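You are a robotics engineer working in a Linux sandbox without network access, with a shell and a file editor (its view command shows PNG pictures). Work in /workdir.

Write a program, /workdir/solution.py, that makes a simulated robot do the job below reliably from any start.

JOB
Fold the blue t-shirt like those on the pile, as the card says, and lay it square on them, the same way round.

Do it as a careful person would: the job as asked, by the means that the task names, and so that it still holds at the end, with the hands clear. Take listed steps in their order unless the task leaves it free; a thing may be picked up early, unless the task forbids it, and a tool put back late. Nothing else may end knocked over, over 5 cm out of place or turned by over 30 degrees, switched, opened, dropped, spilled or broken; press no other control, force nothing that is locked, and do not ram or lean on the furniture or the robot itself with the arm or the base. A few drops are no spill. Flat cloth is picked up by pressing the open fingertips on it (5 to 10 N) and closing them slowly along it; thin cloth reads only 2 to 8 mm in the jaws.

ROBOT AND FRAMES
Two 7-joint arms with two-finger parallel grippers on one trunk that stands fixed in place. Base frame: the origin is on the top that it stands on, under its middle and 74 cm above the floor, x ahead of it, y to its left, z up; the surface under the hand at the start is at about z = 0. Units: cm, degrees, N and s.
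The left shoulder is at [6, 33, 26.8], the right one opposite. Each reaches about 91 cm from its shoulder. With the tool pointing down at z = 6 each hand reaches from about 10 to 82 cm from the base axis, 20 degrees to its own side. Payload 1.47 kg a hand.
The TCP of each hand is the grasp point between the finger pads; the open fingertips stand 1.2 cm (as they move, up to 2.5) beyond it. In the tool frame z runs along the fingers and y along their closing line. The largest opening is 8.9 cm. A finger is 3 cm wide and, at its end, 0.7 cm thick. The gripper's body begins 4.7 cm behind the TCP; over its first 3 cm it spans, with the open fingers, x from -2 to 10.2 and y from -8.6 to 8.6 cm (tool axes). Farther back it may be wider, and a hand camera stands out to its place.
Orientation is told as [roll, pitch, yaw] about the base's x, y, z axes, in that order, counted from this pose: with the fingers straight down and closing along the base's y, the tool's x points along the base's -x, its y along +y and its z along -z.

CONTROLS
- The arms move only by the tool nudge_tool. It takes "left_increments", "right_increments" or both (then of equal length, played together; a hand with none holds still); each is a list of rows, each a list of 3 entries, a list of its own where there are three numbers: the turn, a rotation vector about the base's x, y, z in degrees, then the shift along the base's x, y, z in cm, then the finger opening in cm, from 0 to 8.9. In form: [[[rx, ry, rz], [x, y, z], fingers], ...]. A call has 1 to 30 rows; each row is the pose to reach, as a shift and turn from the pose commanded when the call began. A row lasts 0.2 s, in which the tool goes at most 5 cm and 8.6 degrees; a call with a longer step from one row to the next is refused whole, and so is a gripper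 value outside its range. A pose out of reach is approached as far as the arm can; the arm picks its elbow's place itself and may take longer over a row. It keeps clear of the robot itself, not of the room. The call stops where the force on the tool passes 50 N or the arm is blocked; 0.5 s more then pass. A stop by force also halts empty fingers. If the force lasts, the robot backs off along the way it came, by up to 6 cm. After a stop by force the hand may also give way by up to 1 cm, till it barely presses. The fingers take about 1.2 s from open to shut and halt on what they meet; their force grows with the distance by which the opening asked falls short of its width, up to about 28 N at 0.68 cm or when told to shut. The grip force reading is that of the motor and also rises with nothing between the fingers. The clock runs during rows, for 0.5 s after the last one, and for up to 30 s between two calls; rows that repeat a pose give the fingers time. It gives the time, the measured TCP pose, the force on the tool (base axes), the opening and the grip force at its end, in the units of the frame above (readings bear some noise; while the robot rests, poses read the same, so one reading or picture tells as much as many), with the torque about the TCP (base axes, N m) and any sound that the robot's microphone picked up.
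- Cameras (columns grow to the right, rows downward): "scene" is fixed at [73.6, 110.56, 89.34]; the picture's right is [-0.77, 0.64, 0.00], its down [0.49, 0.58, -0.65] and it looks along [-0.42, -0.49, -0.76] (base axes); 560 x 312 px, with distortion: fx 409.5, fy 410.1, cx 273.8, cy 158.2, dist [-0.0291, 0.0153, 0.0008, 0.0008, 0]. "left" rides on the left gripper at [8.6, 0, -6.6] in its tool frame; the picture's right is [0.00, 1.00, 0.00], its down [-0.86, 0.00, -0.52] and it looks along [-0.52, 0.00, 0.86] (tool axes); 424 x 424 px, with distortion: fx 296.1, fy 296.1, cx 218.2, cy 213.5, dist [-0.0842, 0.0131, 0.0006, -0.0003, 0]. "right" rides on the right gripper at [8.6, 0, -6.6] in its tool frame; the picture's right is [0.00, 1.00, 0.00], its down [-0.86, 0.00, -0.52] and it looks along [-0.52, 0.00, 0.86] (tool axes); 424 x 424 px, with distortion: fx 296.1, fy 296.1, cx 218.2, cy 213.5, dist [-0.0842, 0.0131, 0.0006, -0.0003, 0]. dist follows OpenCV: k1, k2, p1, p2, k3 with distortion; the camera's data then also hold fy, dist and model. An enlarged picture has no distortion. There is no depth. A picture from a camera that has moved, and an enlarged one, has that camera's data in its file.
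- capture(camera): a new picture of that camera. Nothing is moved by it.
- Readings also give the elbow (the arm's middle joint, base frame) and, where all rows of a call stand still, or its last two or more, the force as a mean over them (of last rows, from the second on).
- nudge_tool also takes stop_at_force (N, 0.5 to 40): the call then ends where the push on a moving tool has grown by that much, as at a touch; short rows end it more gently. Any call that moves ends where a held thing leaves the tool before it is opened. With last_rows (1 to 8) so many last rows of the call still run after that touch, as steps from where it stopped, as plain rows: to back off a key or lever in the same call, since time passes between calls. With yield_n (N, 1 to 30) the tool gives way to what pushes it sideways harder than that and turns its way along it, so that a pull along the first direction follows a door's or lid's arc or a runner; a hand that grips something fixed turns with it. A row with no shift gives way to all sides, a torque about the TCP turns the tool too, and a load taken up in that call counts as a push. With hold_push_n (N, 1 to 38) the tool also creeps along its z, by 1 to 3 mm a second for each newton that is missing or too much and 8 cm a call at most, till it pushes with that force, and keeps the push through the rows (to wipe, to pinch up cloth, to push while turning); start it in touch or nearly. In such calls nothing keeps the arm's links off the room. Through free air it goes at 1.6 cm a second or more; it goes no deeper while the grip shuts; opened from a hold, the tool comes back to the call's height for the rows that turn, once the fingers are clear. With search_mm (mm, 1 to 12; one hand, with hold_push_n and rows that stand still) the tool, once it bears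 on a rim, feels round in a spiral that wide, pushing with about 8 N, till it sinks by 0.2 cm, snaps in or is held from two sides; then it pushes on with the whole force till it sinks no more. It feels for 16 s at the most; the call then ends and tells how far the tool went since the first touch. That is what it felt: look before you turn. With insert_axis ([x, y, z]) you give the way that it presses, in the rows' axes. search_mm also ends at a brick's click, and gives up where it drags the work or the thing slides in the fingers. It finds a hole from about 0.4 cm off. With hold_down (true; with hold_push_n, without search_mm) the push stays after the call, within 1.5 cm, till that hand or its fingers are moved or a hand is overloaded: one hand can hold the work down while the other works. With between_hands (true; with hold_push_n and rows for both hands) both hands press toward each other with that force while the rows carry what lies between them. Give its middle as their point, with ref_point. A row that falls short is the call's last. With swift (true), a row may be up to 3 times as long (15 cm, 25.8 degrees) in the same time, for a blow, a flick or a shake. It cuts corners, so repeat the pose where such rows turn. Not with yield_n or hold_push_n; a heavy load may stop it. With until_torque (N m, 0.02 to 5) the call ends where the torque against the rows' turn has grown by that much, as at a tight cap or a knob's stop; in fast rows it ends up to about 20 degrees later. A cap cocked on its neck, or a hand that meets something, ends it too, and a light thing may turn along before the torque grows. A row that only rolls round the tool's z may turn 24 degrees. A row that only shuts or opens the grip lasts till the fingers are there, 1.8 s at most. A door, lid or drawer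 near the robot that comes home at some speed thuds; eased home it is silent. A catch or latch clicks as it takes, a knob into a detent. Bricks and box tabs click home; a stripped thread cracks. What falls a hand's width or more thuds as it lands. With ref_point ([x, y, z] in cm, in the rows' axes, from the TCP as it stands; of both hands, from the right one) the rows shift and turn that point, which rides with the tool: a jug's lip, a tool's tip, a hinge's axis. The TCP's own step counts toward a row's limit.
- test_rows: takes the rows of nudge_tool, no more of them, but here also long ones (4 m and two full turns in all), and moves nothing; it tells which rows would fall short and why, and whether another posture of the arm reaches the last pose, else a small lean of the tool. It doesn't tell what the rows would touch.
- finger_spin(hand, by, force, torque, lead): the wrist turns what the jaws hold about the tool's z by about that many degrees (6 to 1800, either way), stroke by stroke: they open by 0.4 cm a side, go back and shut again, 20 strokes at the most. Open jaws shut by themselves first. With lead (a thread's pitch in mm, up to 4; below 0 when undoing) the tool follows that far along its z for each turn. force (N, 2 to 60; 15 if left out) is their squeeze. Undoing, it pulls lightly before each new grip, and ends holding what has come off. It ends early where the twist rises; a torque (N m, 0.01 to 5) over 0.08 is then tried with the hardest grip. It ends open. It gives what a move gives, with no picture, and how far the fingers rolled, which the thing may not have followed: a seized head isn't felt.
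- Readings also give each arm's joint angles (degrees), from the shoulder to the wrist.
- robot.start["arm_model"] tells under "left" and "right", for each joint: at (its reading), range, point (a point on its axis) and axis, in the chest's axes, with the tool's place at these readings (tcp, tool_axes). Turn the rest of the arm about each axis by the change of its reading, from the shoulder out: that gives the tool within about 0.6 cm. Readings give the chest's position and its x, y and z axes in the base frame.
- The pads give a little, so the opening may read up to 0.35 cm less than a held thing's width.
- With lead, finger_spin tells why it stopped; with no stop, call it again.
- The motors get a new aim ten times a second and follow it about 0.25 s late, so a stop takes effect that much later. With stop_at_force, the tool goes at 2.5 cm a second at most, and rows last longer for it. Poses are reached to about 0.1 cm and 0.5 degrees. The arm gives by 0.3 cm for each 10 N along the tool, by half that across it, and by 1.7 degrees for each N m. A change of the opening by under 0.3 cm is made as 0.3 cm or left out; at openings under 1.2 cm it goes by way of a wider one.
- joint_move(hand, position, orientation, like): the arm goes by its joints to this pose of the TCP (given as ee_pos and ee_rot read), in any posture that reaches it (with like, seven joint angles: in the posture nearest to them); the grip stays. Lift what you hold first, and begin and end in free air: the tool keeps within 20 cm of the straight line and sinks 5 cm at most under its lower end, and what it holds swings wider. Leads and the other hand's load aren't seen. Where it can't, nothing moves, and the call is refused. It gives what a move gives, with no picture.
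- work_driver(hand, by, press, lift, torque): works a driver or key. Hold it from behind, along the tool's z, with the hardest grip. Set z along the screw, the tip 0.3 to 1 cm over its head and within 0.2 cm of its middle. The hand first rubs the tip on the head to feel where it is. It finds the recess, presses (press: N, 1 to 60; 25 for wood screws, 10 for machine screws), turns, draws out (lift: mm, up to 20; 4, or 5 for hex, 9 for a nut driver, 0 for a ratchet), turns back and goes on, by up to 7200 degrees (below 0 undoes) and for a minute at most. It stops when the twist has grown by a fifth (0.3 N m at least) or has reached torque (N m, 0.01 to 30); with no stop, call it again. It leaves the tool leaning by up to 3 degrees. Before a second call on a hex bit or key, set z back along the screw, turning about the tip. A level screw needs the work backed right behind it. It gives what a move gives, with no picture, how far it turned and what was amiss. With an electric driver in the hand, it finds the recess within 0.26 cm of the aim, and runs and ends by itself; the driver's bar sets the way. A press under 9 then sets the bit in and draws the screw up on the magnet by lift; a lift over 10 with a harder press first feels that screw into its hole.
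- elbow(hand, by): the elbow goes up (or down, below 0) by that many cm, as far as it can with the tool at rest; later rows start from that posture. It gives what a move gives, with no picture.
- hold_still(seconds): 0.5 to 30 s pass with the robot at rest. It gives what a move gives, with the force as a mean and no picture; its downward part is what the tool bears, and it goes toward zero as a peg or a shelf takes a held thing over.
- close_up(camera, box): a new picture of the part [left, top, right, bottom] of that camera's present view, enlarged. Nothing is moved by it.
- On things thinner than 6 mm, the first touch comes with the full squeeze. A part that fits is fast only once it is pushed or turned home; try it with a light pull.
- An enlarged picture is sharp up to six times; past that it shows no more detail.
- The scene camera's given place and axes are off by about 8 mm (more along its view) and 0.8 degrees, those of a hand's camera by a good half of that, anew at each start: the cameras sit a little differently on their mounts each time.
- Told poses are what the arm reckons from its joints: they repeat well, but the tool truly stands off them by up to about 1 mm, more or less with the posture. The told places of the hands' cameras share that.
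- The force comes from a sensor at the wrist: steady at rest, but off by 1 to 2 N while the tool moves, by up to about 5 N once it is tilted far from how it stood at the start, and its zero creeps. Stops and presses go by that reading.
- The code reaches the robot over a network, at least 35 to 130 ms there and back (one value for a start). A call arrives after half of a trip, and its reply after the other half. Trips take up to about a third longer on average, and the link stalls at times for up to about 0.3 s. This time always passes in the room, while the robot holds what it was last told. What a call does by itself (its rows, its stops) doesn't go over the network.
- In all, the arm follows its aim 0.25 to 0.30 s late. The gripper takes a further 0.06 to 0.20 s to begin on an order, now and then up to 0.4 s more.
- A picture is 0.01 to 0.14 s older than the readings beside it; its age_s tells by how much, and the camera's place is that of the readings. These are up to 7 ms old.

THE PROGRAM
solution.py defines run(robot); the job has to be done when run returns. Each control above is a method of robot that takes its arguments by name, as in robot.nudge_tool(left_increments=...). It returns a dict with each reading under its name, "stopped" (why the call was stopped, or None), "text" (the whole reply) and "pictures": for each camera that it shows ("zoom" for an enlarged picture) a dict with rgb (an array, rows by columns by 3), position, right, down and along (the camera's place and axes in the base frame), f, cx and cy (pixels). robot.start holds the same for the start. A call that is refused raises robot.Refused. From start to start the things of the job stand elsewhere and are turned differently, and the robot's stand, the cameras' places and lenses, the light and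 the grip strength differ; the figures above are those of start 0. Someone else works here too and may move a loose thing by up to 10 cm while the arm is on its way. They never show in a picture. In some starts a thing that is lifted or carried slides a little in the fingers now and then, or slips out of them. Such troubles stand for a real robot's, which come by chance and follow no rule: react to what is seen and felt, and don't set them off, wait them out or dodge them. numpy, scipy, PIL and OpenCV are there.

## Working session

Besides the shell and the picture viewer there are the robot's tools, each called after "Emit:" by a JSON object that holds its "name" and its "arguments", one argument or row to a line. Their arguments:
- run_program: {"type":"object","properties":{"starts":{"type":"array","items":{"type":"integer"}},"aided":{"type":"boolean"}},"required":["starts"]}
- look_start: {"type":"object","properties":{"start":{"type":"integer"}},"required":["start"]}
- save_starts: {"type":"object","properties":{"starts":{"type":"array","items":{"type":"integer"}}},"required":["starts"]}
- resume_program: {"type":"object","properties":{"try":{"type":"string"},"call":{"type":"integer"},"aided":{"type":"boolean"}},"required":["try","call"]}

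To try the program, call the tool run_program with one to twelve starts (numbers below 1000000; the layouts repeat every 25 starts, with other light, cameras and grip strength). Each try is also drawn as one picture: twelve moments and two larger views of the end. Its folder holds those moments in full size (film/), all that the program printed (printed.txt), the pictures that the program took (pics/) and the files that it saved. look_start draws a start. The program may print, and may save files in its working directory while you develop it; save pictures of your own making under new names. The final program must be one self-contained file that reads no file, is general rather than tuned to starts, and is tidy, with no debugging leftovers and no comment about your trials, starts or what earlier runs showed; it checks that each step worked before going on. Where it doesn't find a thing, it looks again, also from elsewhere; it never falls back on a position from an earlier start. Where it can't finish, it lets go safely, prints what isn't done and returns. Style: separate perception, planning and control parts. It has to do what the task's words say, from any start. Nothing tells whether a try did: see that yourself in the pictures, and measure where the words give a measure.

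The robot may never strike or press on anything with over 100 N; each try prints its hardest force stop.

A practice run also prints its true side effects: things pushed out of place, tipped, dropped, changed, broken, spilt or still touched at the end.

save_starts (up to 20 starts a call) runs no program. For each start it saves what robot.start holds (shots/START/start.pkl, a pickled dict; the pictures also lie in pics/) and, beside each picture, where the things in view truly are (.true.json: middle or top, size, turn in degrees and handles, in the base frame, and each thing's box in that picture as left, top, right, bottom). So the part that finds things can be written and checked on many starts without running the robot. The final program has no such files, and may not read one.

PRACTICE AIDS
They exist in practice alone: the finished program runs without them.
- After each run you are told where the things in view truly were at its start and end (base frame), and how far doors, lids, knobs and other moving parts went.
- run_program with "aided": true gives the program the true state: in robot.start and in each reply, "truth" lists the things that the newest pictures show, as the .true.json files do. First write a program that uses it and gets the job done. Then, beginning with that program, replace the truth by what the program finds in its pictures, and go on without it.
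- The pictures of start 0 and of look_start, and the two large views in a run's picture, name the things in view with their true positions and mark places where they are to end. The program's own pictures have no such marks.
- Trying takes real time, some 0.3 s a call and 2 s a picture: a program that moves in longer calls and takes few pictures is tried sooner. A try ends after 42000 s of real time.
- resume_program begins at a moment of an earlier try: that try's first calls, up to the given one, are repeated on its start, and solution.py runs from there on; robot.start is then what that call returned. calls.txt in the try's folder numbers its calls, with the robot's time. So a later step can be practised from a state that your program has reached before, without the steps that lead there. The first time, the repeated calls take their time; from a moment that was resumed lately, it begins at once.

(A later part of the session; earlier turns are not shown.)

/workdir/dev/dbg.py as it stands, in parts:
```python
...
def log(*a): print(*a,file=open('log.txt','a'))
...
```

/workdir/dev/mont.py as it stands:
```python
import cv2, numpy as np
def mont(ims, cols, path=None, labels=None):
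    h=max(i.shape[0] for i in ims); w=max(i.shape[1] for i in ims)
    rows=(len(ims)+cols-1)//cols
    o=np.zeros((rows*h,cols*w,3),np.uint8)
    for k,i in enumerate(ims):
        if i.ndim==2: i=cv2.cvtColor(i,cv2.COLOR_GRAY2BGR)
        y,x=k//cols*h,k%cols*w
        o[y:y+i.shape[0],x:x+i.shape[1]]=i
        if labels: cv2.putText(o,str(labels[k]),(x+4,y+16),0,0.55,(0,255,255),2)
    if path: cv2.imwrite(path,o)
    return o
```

```bash
cd /workdir; cat dev/dbg.py; cat dev/f1.py dev/f2.py; cat dev/mock.py; cat dev/mk.sh dev/lg.sh dev/tr.py dev/tv.py dev/col.py; ls runs
```

```text
# ---- development only
import time, pickle, json, os, traceback
np.set_printoptions(precision=1,suppress=True,linewidth=200)
def log(*a): print(*a,file=open('log.txt','a'))
_call=Arms.call
DEV={}
def _dcall(s,name,**k):
    t=time.time(); s.n=getattr(s,'n',0)+1; DEV['arms']=s
    try: r=_call(s,name,**k)
    except Trouble as e:
        log(f'#{s.n} REFUSED',e); raise
    if name in('capture','close_up'):
        out=[]
        for th in r.get('truth') or []:
            if th['name']=='blue t-shirt':
                s.P=P=s.to_base.inv().apply(np.array(th['own_corners']+[th['neck']])); out+=['TRUTH',*P,'open',th['lies_open'],'top',th['top_z'],{k:v for k,v in th.items() if k not in('name','centre','corners','top_z','own_corners','lies_open','neck','box')} or '']
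            elif th['name'].startswith('folded') and th['centre'][2]>2: out+=['PILE',s.to_base.inv().apply(th['centre'])[:2],round(wrap(th['yaw']-90-s.angle,180),1)]
        log(f"#{s.n} pic {k.get('camera')}",*out)
    else:
        extra=[l for l in r['text'].split('\n') if 'reach' in l or 'short' in l or 'sound' in l or 'heard' in l]
        log(f"#{s.n} {name[:5]} real {time.time()-t:.0f} t={s.state['clock']}",*[f"| {h[0]} {s.tip(h)} F{s.force(h)} o{s.state[h+'_opening']} q{[int(q) for q in s.state[h+'_joint angles']]}" for h in HANDS if h+'_increments' in k or k.get('hand')==h],(r.get('stopped') or '')[:110],*extra)
    return r
Arms.call=_dcall
def fmt(o):
    if isinstance(o,Placement): return f"<{o.origin} {o.angle:.1f} {getattr(o,'size','')}{round(getattr(o,'width',0)) or ''}>"
    if isinstance(o,Aim): return f"Aim({o.tip} y{o.yaw and round(o.yaw)})"
    if isinstance(o,(tuple,list)): return '('+' '.join(fmt(x) for x in o)+')'
    if isinstance(o,dict): return ' '.join(k[0]+':'+fmt(v) for k,v in o.items())
    if isinstance(o,float): return f'{o:.1f}'
    return str(o) if isinstance(o,(str,int,np.ndarray)) else ''
def enc(o):
    if isinstance(o,dict): return {k:enc(v) for k,v in o.items()}
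    if isinstance(o,list): return [enc(v) for v in o]
    if type(o).__name__ in globals() and hasattr(o,'__dict__') and not isinstance(o,Rotation): return ('@'+type(o).__name__,enc(o.__dict__))
    return o
def dec(o):
    if isinstance(o,tuple) and len(o)==2 and isinstance(o[0],str) and o[0][0]=='@':
        x=object.__new__(globals()[o[0][1:]]); x.__dict__.update(dec(o[1])); return x
    if isinstance(o,dict): return {k:dec(v) for k,v in o.items()}
    if isinstance(o,list): return [dec(v) for v in o]
    return o
def _wrap(name,f,job=False):
    def g(*a,**k):
        if job:
            j=a[0]; n=getattr(j.arms,'n',0); log('>>',name,fmt(a[1:])); DEV['step']=name if name not in('pinch','look','slide') else DEV.get('step')
            if name not in('pinch','look','slide'): pickle.dump(enc(dict(angle=j.arms.angle,aims=j.arms.aims,site=j.site,n=n)),open(f'ck_{n:03d}_{name}.pkl','wb'))
        try: r=f(*a,**k)
        except Exception as e:
            log('!!',name,repr(e)[:150]); raise
        if fmt(r): log('  =',name,fmt(r))
        return r
    return g
for _n in list(vars(Job)):
    if _n[0]!='_' and callable(getattr(Job,_n)) and _n not in('go','carry','touch','release','look','view_from','mind_time','look_at_pile'): setattr(Job,_n,_wrap(_n,getattr(Job,_n),True))
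for _n in 'find_pile find_edge fit_open_shirt fit_strip find_parcel loose_end tail_end find_hem folding_line free_run'.split():
    if _n in globals(): globals()[_n]=_wrap(_n,globals()[_n])
_shirt=TopView.cloth
def _dshirt(v,*a,**k):
    o=None
    try: o=_shirt(v,*a,**k); return o
    finally:
        A=DEV['arms']; np.savez_compressed(f"top_{A.n:03d}_{DEV['step']}.npz",rgb=v.rgb.astype(np.uint8),o=v.xy[0,0],mask=o.mask if o else is_blue(v.rgb),P=getattr(A,'P',np.zeros((0,3))))
TopView.cloth=_dshirt
_carry=Job.carry
def _dcarry(j,*st,**k):
    try: _carry(j,*st,**k)
    finally:
        if DEV['step'] in FILM and not any(getattr(x,'opening',1)==0 for x in st[-1].values()): j.arms.picture('scene')
Job.carry=_dcarry
FILM=('fold_outer_side','fold_across','stack_by_fold','stack_by_sides','stack')
def restore(job,d,ck):
    import glob
    c=dec(pickle.load(open(f'/workdir/runs/{d}/{ck}.pkl','rb')))
    job.arms.set_frame(c['angle']); job.arms.aims=c['aims']; job.site=c['site']; job.arms.n=c['n']; DEV['arms']=job.arms
def run(robot):
    j=Job(robot); log(time.ctime())
    try:
        j.survey(); s=j.site; log('site',s.edge,fmt(s.pile),fmt(s.bed)); log('end',s.end,'park',fmt(s.parking),'clear',s.clearing,'load',fmt(s.loading),'stand',fmt(s.stand),'bias',j.arms.camera_bias)
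        global TIME_LIMIT; TIME_LIMIT=230
        j.slide_pile(s.parking)
        j.fold_inner_sleeve(j.open_out())
        j.fold_outer_side(); j.fold_outer_sleeve(); j.fold_across(); parcel=j.turn_round()
        j.slide_pile(s.loading)
        (j.stack_by_fold if int(abs(robot.start['left_ee_pos'][0])*100)%2 else j.stack_by_sides)(parcel)
        DEV['step']='check'
        TopView(j.view_from(Site.lookout(s.pile.origin,50)),s.edge,s.pile.origin[1]+np.array([-35,35]),4.5).cloth()
    except Exception: log(traceback.format_exc()[-600:])
    j.arms.picture('scene'); log('END',time.ctime())
import glob
def which(robot):
    for f in glob.glob('/workdir/shots/*/start.pkl'):
        if distance(pickle.load(open(f,'rb'))['left_ee_pos'],robot.start['left_ee_pos'])<0.05: return int(f.split('/')[-2])
FILM=FILM+('lay_out',)
def run(robot):
    j=Job(robot); log(time.ctime()); sid=which(robot)
    styles={19:[(-18,0),(-38,-8)],10:[(-38,0),(-38,-8)],23:[(-18,-8),(-38,0)],13:[(-38,-8),(-18,0)],3:[(-38,11),(-38,0)],16:[(-28,5),(-38,-4)]}[sid]
    try:
        j.survey(); s=j.site; log('site',s.edge,fmt(s.pile),fmt(s.bed)); log('end',s.end,'park',fmt(s.parking),'clear',s.clearing,'load',fmt(s.loading),'stand',fmt(s.stand),'bias',j.arms.camera_bias)
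        global TIME_LIMIT; TIME_LIMIT=200
        j.slide_pile(s.parking)
        DEV['step']='open_out'
        heap=j.look().points.mean(0)
        j.take_end(loose_end(j.look(0.5,Site.lookout([s.edge-22,heap[1]],44)),s))
        span=j.take_by_side()
        for k,style in enumerate(styles):
            j.arms.picture('scene'); log('STYLE',style)
            outline=j.lay_out(span,*style); shirt,miss=fit_open_shirt(outline,s.bed,s.edge)
            if miss<4 and not outline.shows_print(): break
            if k==len(styles)-1: raise Trouble('bad lay')
            hem=j.arms.to_base.inv().apply(j.arms.P[0]*0)+j.arms.P[0]
            j.pinch({'left':s.grip('left',hem[:2]+[-0.5,-1.2],90,4.0)})
            span=j.spread()
        j.fold_inner_sleeve(shirt)
        j.fold_outer_side(); j.fold_outer_sleeve(); j.fold_across(); parcel=j.turn_round()
        j.slide_pile(s.loading)
        (j.stack_by_fold if sid in(19,10,3) else j.stack_by_sides)(parcel)
        DEV['step']='check'
        TopView(j.view_from(Site.lookout(s.pile.origin,50)),s.edge,s.pile.origin[1]+np.array([-35,35]),4.5).cloth()
    except Exception: log(traceback.format_exc()[-600:])
    j.arms.picture('scene'); log('END',time.ctime())
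import os,sys,shutil,pickle,json,glob
shutil.rmtree('/tmp/mock',ignore_errors=True); os.makedirs('/tmp/mock'); os.chdir('/tmp/mock')
exec(compile(open('/workdir/solution.py').read(),'/workdir/solution.py','exec'))
START=int(sys.argv[1]) if len(sys.argv)>1 else 13
def png(f,a):
    d=json.load(open(f[:-4]+'.json')); d['rgb']=cv2.imread(f)[...,::-1]; return Picture(d,a.to_base.inv())
class R:
    class Refused(Exception): pass
    def __init__(s): s.start=pickle.load(open(f'/workdir/shots/{START}/start.pkl','rb')); s.s=dict(s.start,text='',stopped=None)
    def joint_move(s,hand,position,orientation,like): s.s=dict(s.s); s.s[hand+'_ee_pos']=position; s.s[hand+'_ee_rot']=orientation; return s.s
    def hold_still(s,seconds): return s.s
    def nudge_tool(s,**k):
        s.s=dict(s.s); s.s['stopped']=None
        for h in HANDS:
            rows=k.get(h+'_increments')
            if not rows: continue
            P=np.array([[0,0,0]]+[r[1] for r in rows]); Q=Rotation.from_rotvec([[0,0,0]]+[r[0] for r in rows],degrees=True)
            assert np.linalg.norm(np.diff(P,axis=0),axis=1).max()<=5 and np.degrees((Q[1:]*Q[:-1].inv()).magnitude()).max()<=8.6
            r=rows[-1]
            if 'stop_at_force' in k: r=rows[min(len(rows)//2,13)]; s.s['stopped']='touch'
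            s.s[h+'_ee_pos']=list(np.add(s.s[h+'_ee_pos'],r[1])); s.s[h+'_opening']=max(r[2],0.3)
            s.s[h+'_ee_rot']=list((Rotation.from_rotvec(r[0],degrees=True)*Rotation.from_euler('xyz',s.s[h+'_ee_rot'],degrees=True)).as_euler('xyz',degrees=True))
            n=len(rows)
        s.s['clock']=round(s.s['clock']+0.2*n+0.6,1); return s.s
PICS=sorted(glob.glob(f'/workdir/keep/p{START}/*_left.png'))[1:]
def inpoly(p,q):
    r=np.zeros(len(q),bool)
    for a,b in zip(p,np.roll(p,1,0)): r^=((a[1]>q[:,1])!=(b[1]>q[:,1]))&(q[:,0]<(b[0]-a[0])*(q[:,1]-a[1])/(b[1]-a[1]+1e-9)+a[0])
    return r
class Fake:
    def __init__(s,polys,mark=None): s.polys=polys; s.mark=mark
    def colours(s,P):
        xy=P[...,:2].reshape(-1,2); rgb=np.zeros((len(xy),3),np.float32)+[170,160,150]
        for p in s.polys: rgb[inpoly(p,xy)]=[40,70,130]
        for m in s.mark or []:
            q=m.inner(xy); rgb[np.linalg.norm(q,axis=1)<2.8]=[200,170,30]; rgb[(abs(q[:,0]-6)<1)&(abs(q[:,1])<6)]=[200,200,200]
        return rgb.reshape(P.shape)
def rect(p,h): return p.outer(np.array(h)*[[1,1],[1,-1],[-1,-1],[-1,1]])
cnt={}
def pic(a,cam):
    st=DEV['step']; cnt[st]=n=cnt.get(st,0)+1
    if st=='survey': return png(PICS[n-1],a)
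    s=J.site; b=s.bed
    if st=='slide_pile' and n%2==0: s.pile=GOAL[0]
    if st=='push_pile_home': s.pile=s.home
    polys=[rect(s.pile,PILE_HALF)]; marks=[Placement(s.pile.outer(PRINT_ON_PILE),s.pile.angle)]
    half=[[7.6,0],[13.7,3.3],[35.5,14.5],[27.5,28],[23,27],[21.3,63]]
    if st in('open_out','take_end','take_tail','change_sleeves'): polys+=[b.outer([[0,20],[10,30],[0,45],[-10,30]])]
    if st in('take_by_side','drape'): polys+=[b.outer([[-12,8],[20,15],[20,58],[-12,68]])]
    if st=='lay_out': polys+=[b.outer(half+[[-14,63],[-14,3.3],[-7.6,0]])]
    if st=='fold_outer_side': polys+=[b.outer(half+[[-14,63],[-14,3.3],[-7.6,0]])]
    if st=='fold_outer_sleeve': polys+=[b.outer(half[:2]+[[20,8],[14,14],[14,63],[-14,63],[-14,3.3],[-7.6,0]])]
    if st=='fold_across': polys+=[b.outer(half[:2]+[[14,63],[-14,63],[-14,3.3],[-7.6,0]])]
    if st=='turn_round':
        p=Placement(b.outer([0,45]),-90) if n==1 else s.stand
        polys+=[rect(p,[18,14])]; marks+=[Placement(p.outer([0,0]),p.angle)]
    return Fake(polys,marks)
Arms.picture=pic
GOAL=[None]; _sp=Job.slide_pile
def sp(j,g): GOAL[0]=g; cnt['slide_pile']=0; _sp(j,g)
Job.slide_pile=sp
_init=Job.__init__
def init(j,r):
    global J; _init(j,r); J=j
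Job.__init__=init
run(R())
#!/bin/bash
cd /workdir
cat src/[a-e]_*.py dev/dbg.py $1 > solution.py
python -c "exec(open('solution.py').read())"; python -m pyflakes solution.py 2>/dev/null; date
#!/bin/bash
sed -e 's/ q\[[^]]*\]//g' -e 's/stopped in row \([0-9]*\) (\([a-z]*\) hand): the force on the tool changed.*/TOUCH/' -e 's/  */ /g' -e 's/\[ /[/g' -e 's/ \]/]/g' -e 's/nudge real/n/' /workdir/runs/$1/log.txt | cut -c1-${2:-200}
import sys,re,numpy as np
np.set_printoptions(precision=0,suppress=True,linewidth=200)
for d in sys.argv[2:]:
    print('==',d); on=False
    for l in open(f'/workdir/runs/{d}/log.txt'):
        if re.search(sys.argv[1],l): on=True
        if l.startswith('site'): print(l.strip())
        if not on: continue
        V=[np.array(x.split(),float) for x in re.findall(r'(?<![Fq])\[([-\d\. e]+)\]',l)]
        if 'TRUTH' in l:
            hA,hB,tB,tA,n=V[:5]; f=lambda v:'(%3.0f %3.0f %3.0f)'%tuple(v)
            print('      hA',f(hA),'hB',f(hB),'tB',f(tB),'tA',f(tA),'n',f(n),'n-hA %.0f n-hB %.0f'%(np.linalg.norm(n-hA),np.linalg.norm(n-hB)),re.search(r'open (\S+)',l).group(1))
        elif l.startswith('#') and 'REFUSED' not in l: print(l.split()[0],*re.findall(r'\| (\w \[[^\]]*\])',re.sub(' +',' ',l)),'SHORT' if 'short' in l else '')
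        elif l.startswith(('>>','STYLE','!!')): print(l.strip()[:100])
# tv.py COLS SCALE PATTERN RUNS : top views with outlines and true corners
from lib import *
import types
cols,k,pat=int(sys.argv[1]),float(sys.argv[2]),sys.argv[3]; ims=[];names=[]
for d in [x for g in sys.argv[4:] for x in sorted(glob.glob('/workdir/runs/'+g))]:
    m=re.search(r'site .*> <\[ *(\S+) +(\S+?) *\]',open(d+'/log.txt').read()); y0=float(m.group(2)) if m else 6
    for f in sorted(glob.glob(d+'/top_*.npz')):
        if not re.search(pat,os.path.basename(f)): continue
        z=np.load(f); v=types.SimpleNamespace(rgb=z['rgb'].astype(float),STEP=0.25); h,w=v.rgb.shape[:2]
        v.xy=lattice((0,h*.25),(0,w*.25),.25)+z['o']; yr=(y0-14,y0+76)
        if 'stack' in f or 'check' in f: yr=(v.xy[0,-1,1]-70,v.xy[0,-1,1])
        D=Draw(v,yr,k); D.outline(types.SimpleNamespace(mask=z['mask']))
        for p,t in zip(z['P'],['hA','hB','tB','tA','n']): D.dot(p,(255,255,255),t,2)
        ims.append(D.im); names.append(d.split('start')[-1]+' '+os.path.basename(f)[4:-4])
mont(ims,cols,'/workdir/v/a.png',names)
from lib import *
rows=[]
for s in range(25):
    d=pickle.load(open(f'/workdir/shots/{s}/start.pkl','rb'))
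    out=[]
    for cam in('left','right','scene'):
        rgb=cv2.GaussianBlur(d['pictures'][cam]['rgb'],(0,0),1).astype(float); l=rgb.sum(-1); b=blueness(rgb)
        pale=l>np.percentile(l,85); t=np.median(rgb[pale],0); tb=blueness(t)
        m=ndimage.binary_erosion((b>tb+0.25)&(l>100),iterations=4)
        out.append(f"{cam[0]} table {t.astype(int)} {tb:5.2f} shirt "+(f"{np.percentile(b[m],2):.2f} {np.median(b[m]):.2f} d={np.median(b[m])-tb:.2f}" if m.sum()>300 else '      none      '))
    print(s,' | '.join(out))
for f in sorted(glob.glob('/workdir/runs/01[79]_*/top_*take_tail.npz')):
    rgb=cv2.GaussianBlur(np.load(f)['rgb'],(0,0),1).astype(float); l=rgb.sum(-1); b=blueness(rgb); pale=l>np.percentile(l,85); t=np.median(rgb[pale],0); tb=blueness(t)
    m=ndimage.binary_erosion((b>tb+0.2)&(l>60),iterations=4); print(f[14:27],t,f"{tb:.2f} shirt {np.percentile(b[m],2):.2f} {np.median(b[m]):.2f}")
003_start1
004_start1
005_start0
005_start10
005_start11
005_start19
005_start23
005_start3
005_start4
005_start5
006_start0
006_start11
006_start15
006_start19
006_start23
006_start4
007_start0
007_start10
007_start13
007_start15
007_start18
007_start19
007_start22
007_start23
007_start3
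007_start31
007_start36
007_start8
008_start0
008_start10
008_start13
008_start19
008_start23
008_start6
009_start0
010_start19
011_start19
012_start19
013_start101
013_start110
013_start113
013_start119
013_start122
013_start123
014_start0
014_start10
014_start12
014_start15
014_start6
014_start8
015_start10
015_start12
015_start15
016_start0
016_start1
016_start10
016_start11
016_start13
016_start15
016_start19
016_start2
016_start21
016_start23
016_start3
016_start6
017_start0
017_start1
017_start10
017_start13
017_start19
017_start23
018_start1
018_start13
018_start23
019_start10
019_start13
019_start16
019_start19
019_start23
019_start3
```

```bash
cd /workdir && cat dev/lib.py && ls runs/017_start0 runs/019_start3 | head -80 && python dev/tv.py 6 3 'drape|take_by_side' '017_*' '019_*' && python -c "
import cv2; print(cv2.imread('v/a.png').shape)"
```

```text
import glob,pickle,sys,json,re,os
for _f in sorted(glob.glob('/workdir/src/[a-e]_*.py')): exec(compile(open(_f).read(),_f,'exec'))
from mont import mont
np.set_printoptions(precision=1,suppress=True,linewidth=200)
def load(f):
    p=object.__new__(Picture); p.__dict__.update(pickle.load(open(f,'rb'))); return p
def bgr(p): return np.ascontiguousarray(p.rgb[...,::-1])
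def shoulders(ang): return {'left':spin(-ang).apply([6,33,26.8]),'right':spin(-ang).apply([6,-33,26.8])}
def loadpng(f,ang=0):
    d=json.load(open(f[:-4]+'.json')); d['rgb']=cv2.imread(f)[...,::-1]; return Picture(d,spin(-ang))
class Draw:
    def __init__(s,view,yr,k=1.25,gain=1.4):
        j0,j1=[int((y-view.xy[0,0,1])/view.STEP) for y in yr]; j0=max(j0,0); s.j=(j0,j1); s.k=k; s.view=view
        s.o=view.xy[0,j0]; s.im=cv2.resize(np.clip(view.rgb[:,j0:j1,::-1]*gain,0,255).astype(np.uint8),None,fx=k,fy=k,interpolation=cv2.INTER_CUBIC)
        for x in range(-20,70,10):
            for y in range(-60,120,10): cv2.drawMarker(s.im,s.px([x,y]),(0,0,255),0,4); cv2.putText(s.im,str(y),(s.px([x,y])[0]-8,s.im.shape[0]-3),0,0.35,(0,255,255))
            cv2.putText(s.im,str(x),(0,s.px([x,0])[1]+4),0,0.35,(0,255,255))
    def px(s,p): q=(np.asarray(p)[:2]-s.o)/s.view.STEP*s.k; return int(round(q[1])),int(round(q[0]))
    def outline(s,o,c=(0,255,0)):
        m=cv2.resize(o.mask[:,s.j[0]:s.j[1]].astype(np.uint8),s.im.shape[1::-1],interpolation=cv2.INTER_NEAREST)
        cv2.drawContours(s.im,cv2.findContours(m,0,1)[0],-1,c,1)
    def dot(s,p,c=(0,255,255),t=None,r=3):
        cv2.circle(s.im,s.px(p),r,c,1)
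        if t is not None: cv2.putText(s.im,str(t),tuple(np.add(s.px(p),4).tolist()),0,0.4,c)
    def line(s,P,c=(255,0,255)): cv2.polylines(s.im,[np.array([s.px(p) for p in P])],False,c,1)
runs/017_start0:
calls.txt
ck_000_survey.pkl
ck_008_slide_pile.pkl
ck_010_open_out.pkl
ck_014_take_end.pkl
ck_026_take_by_side.pkl
ck_026_take_tail.pkl
ck_033_spread.pkl
ck_035_drape.pkl
ck_042_spread.pkl
ck_044_drape.pkl
ck_051_spread.pkl
ck_053_lay_out.pkl
ck_058_fold_inner_sleeve.pkl
ck_060_fold_outer_side.pkl
film.png
log.txt
printed.txt
solution.py
top_012_open_out.npz
top_014_open_out.npz
top_022_take_end.npz
top_030_take_tail.npz
top_039_drape.npz
top_048_drape.npz
top_058_lay_out.npz
top_062_fold_outer_side.npz

runs/019_start3:
calls.txt
ck_000_survey.pkl
ck_008_slide_pile.pkl
ck_022_take_end.pkl
ck_026_take_by_side.pkl
ck_026_take_tail.pkl
ck_033_spread.pkl
ck_036_drape.pkl
ck_041_take_end.pkl
ck_045_take_tail.pkl
ck_052_spread.pkl
ck_054_drape.pkl
ck_061_spread.pkl
ck_063_drape.pkl
film.png
log.txt
printed.txt
solution.py
top_020_open_out.npz
top_022_open_out.npz
top_030_take_tail.npz
top_040_drape.npz
top_049_take_tail.npz
top_058_drape.npz
top_068_drape.npz
(2592, 6012, 3)
```

View /workdir/v/a.png

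```text
read_image /workdir/v/a.png failed: ret.returncode=1, ret.stderr=b'convert: the picture is 6012x2592 pixels; each side may be at most 4096\n'
```

```bash
cd /workdir && python dev/tv.py 5 1.1 'drape|take_by_side' '017_*' '019_*' && python -c "
import cv2; print(cv2.imread('v/a.png').shape)"
```

```text
(952, 1835, 3)
```

View /workdir/v/a.png

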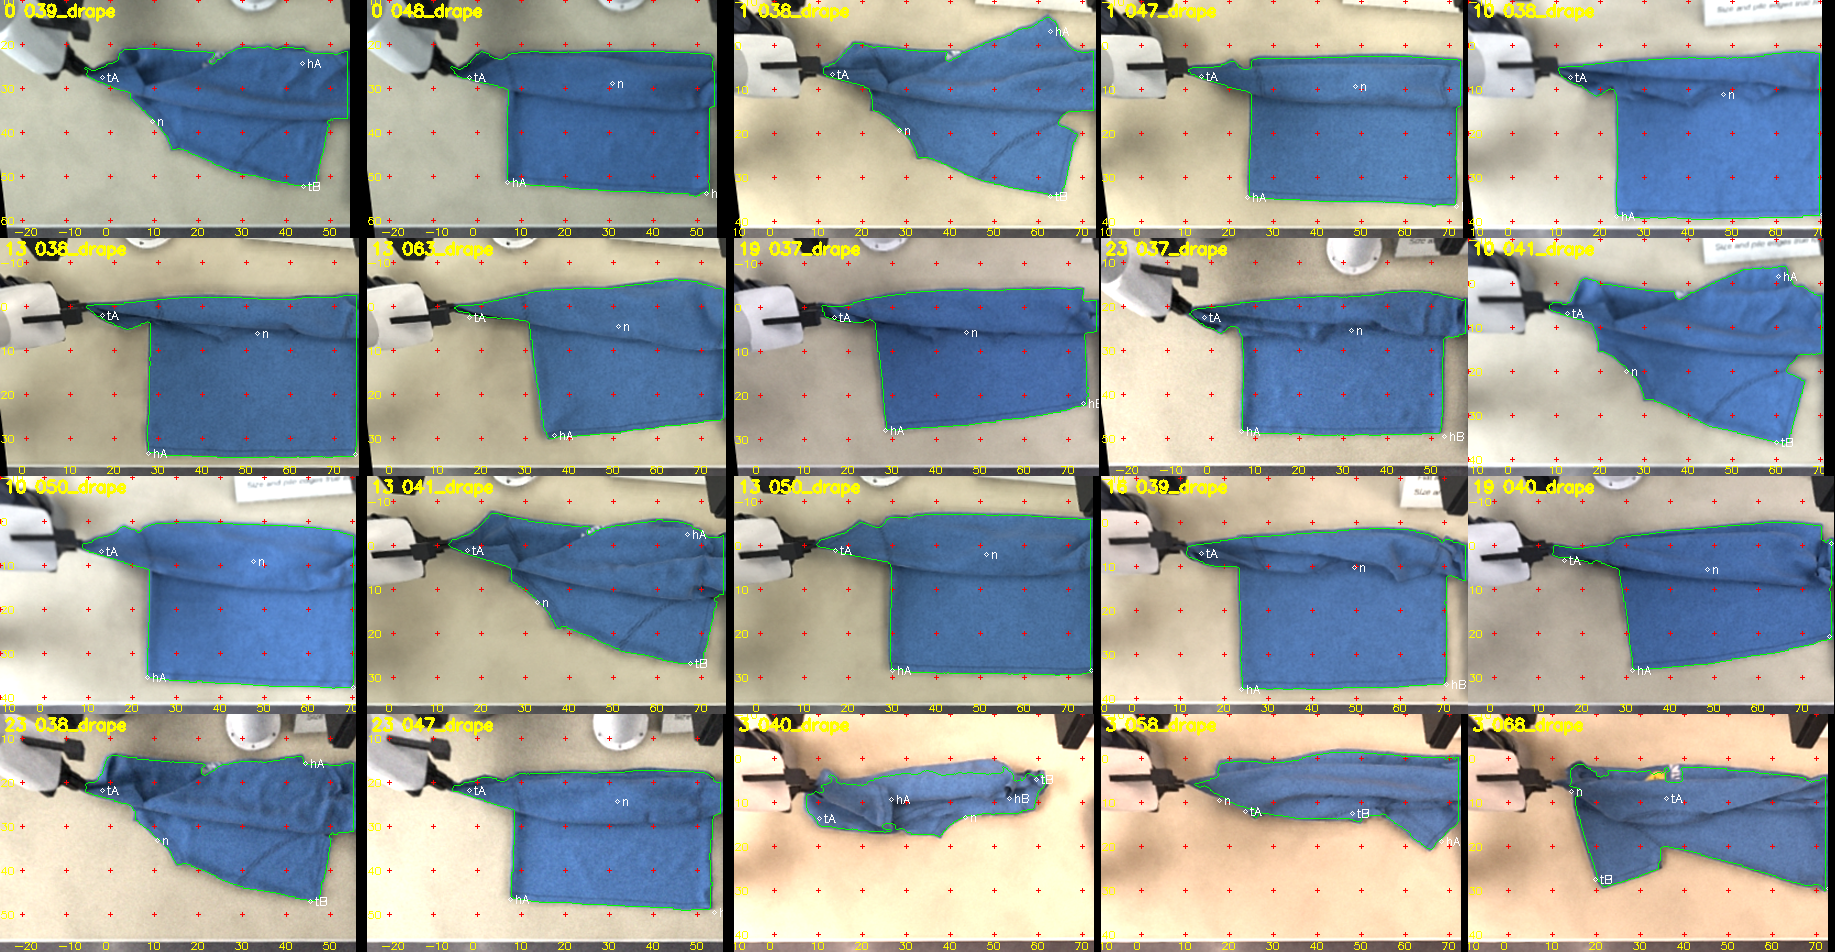

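```bash
cd /workdir && python dev/tv.py 5 1.0 'take_tail' '017_*' '019_*' '013_*' && ls keep keep/p13
```

```text
keep:
p1
p13
p23

keep/p13:
000_left.json
000_left.png
000_right.json
000_right.png
000_scene.json
000_scene.png
004_left.json
004_left.png
006_left.json
006_left.png
009_left.json
009_left.png
010_left.json
010_left.png
```

View /workdir/v/a.png

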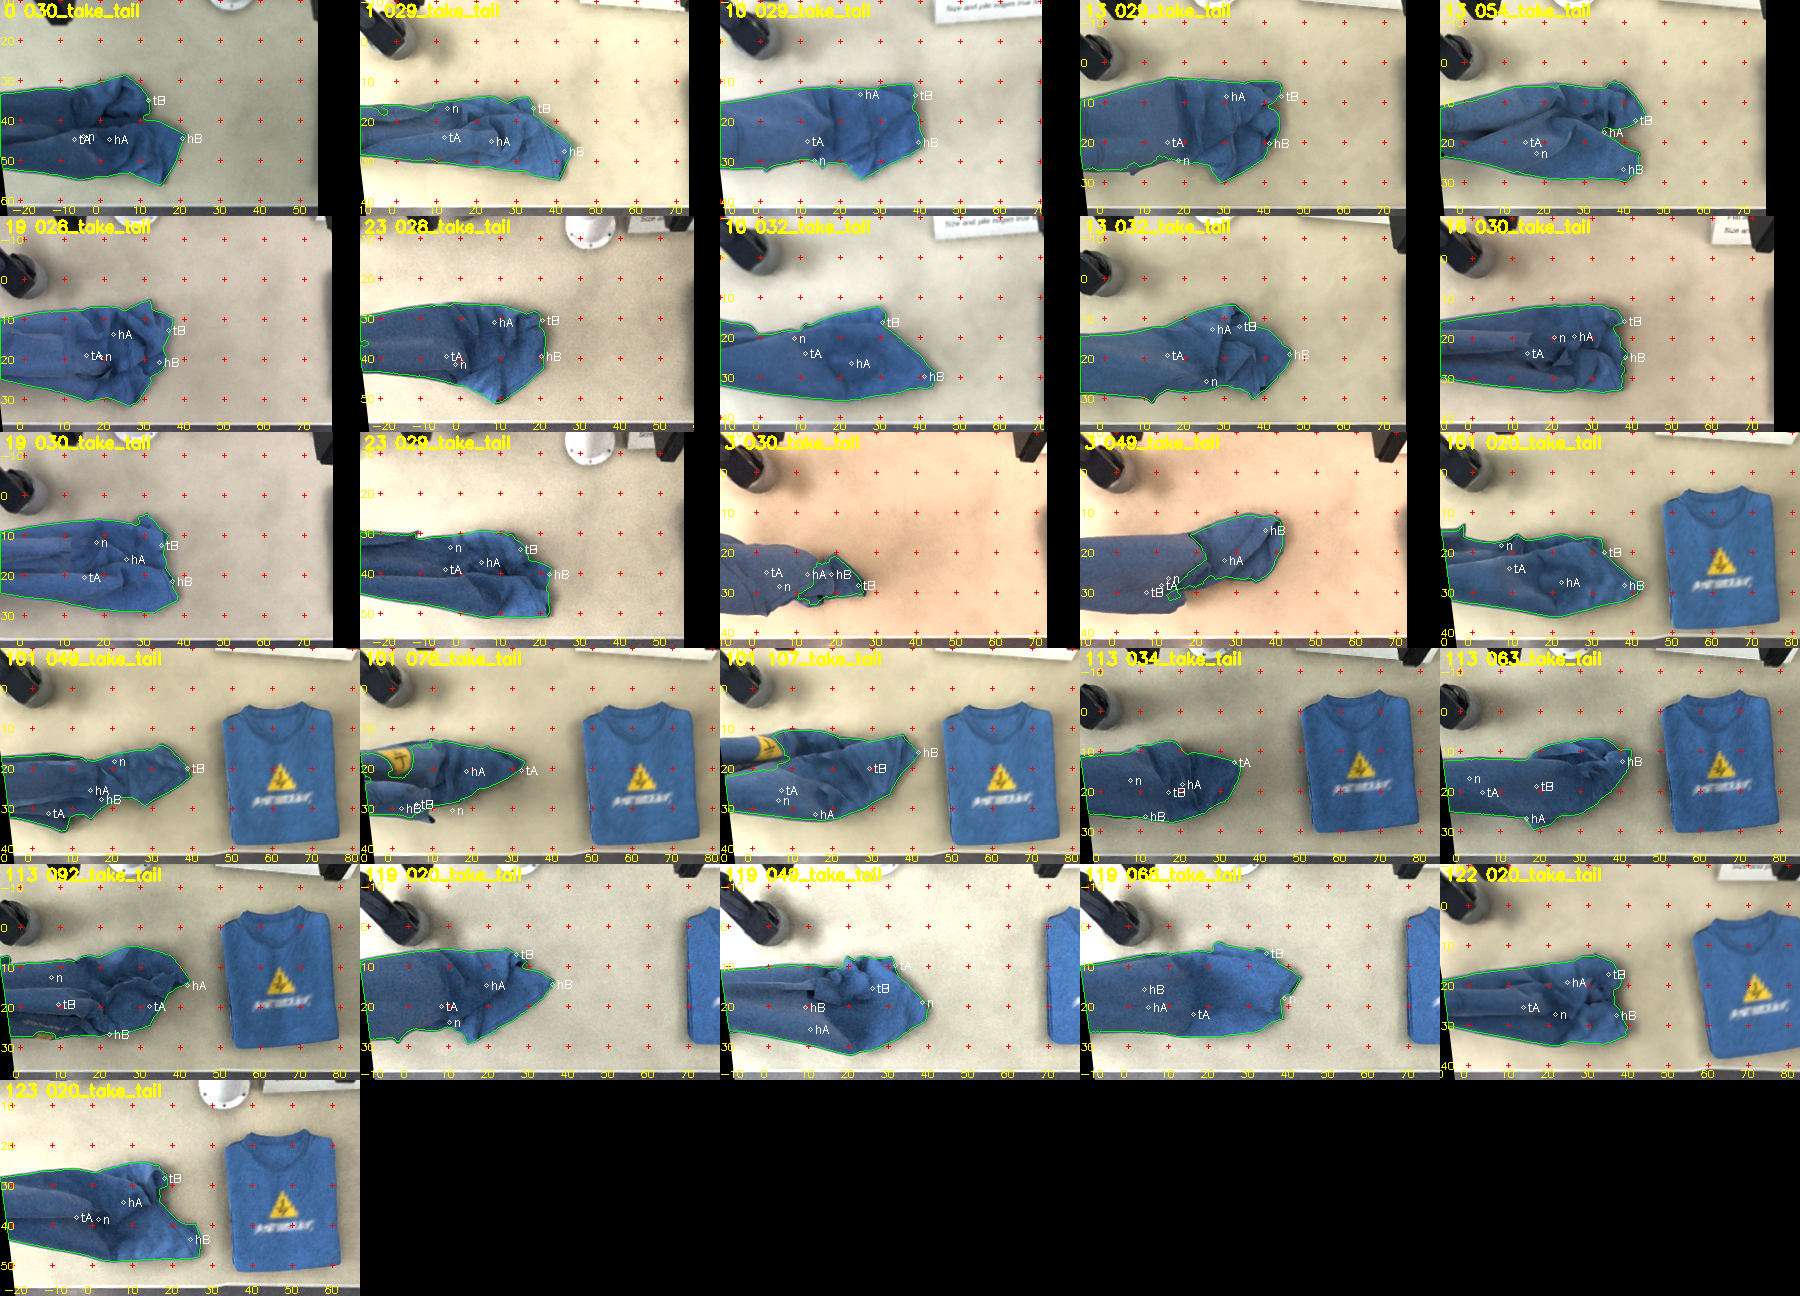

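```bash
cd /workdir && grep -h -o "stopped in row.*" runs/*/log.txt | sed 's/[0-9.]\+/N/g' | cut -c1-130 | sort | uniq -c | sort -rn | head -20; python - <<'E'
import re,glob,numpy as np
D={}
for f in glob.glob('/workdir/runs/01[3-9]*/log.txt'):
    for l in open(f):
        if 'TRUTH' in l:
            V=[np.array(x.split(),float) for x in re.findall(r'\[([-\d\. e]+)\]',l)][:5]
            if len(V)==5 and all(len(v)==3 for v in V):
                D.setdefault(int(f.split('start')[1].split('/')[0])%25,[]).append([np.linalg.norm(V[0]-V[1]),np.linalg.norm(V[2]-V[3]),np.linalg.norm(V[4]-(V[0]+V[1])/2)])
for k in sorted(D): print(k,np.max(D[k],0).round(1))
E
```

```text
    124 stopped in row N (left hand): the force on the tool changed by as much as was asked; the commanded pose now li
     57 stopped in row N (right hand): the force on the tool changed by as much as was asked; the commanded pose now l
     38 stopped in row N (left hand): the force on the tool changed by as much as was asked; the commanded pose now l
     22 stopped in row N (right hand): the force on the tool changed by as much as was asked; the commanded pose now 
      5 stopped in row N (right hand): the held thing left the tool; the commanded pose is now the measured one
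      4 stopped in row N (right hand): the force on the tool changed by as much as was asked; the commanded pose now lies on the row's lin
      3 stopped in row N (left hand): the force on the tool passed its limit at N N (the readings are from after the stop); the commanded 
      2 stopped in row N (right hand): the held thing left the tool; the commanded pose is now the measured one')
      2 stopped in row N (right hand): the force on the tool passed its limit at N N (the readings are from after the stop); the commanded
      2 stopped in row N (left hand): the force on the tool changed by as much as was asked; the commanded pose now lies on the row's line
      1 stopped in row N (right hand): the force on the tool passed its limit at N N (the readings are from after the
      1 stopped in row N (right hand): the force on the tool passed its limit at N N (the readings are from after th
      1 stopped in row N (left hand): the force on the tool passed its limit at N N (the readings are from after the left hand out of reac
      1 stopped in row N (left hand): the arm was blocked (arm near the other arm); the commanded pose is now the meas left hand out of re
      1 stopped in row N (left hand): the arm was blocked (arm near the other arm); the commanded pose is now the meas
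0 [45.5 65.4 47.7]
1 [47.5 69.  56.7]
2 [ 5.4 18.4  5.8]
3 [30.7 50.2 64.8]
6 [ 5.4 18.5  5.8]
8 [ 5.3 18.4  5.7]
10 [47.  70.2 57.2]
11 [ 5.4 18.4  5.8]
12 [ 5.4 18.5  5.8]
13 [47.1 69.9 62.1]
15 [ 5.3 18.4  5.8]
16 [46.6 70.6 58.4]
19 [45.5 69.4 64.4]
21 [ 5.4 18.4  5.8]
22 [43.8 67.3 59.6]
23 [46.8 67.  55.2]
```

```bash
cd /workdir && python dev/tv.py 4 1.2 'lay_out|fold_' '017_*' '019_*' '013_*' '018_*'
```

```text
(no output)
```

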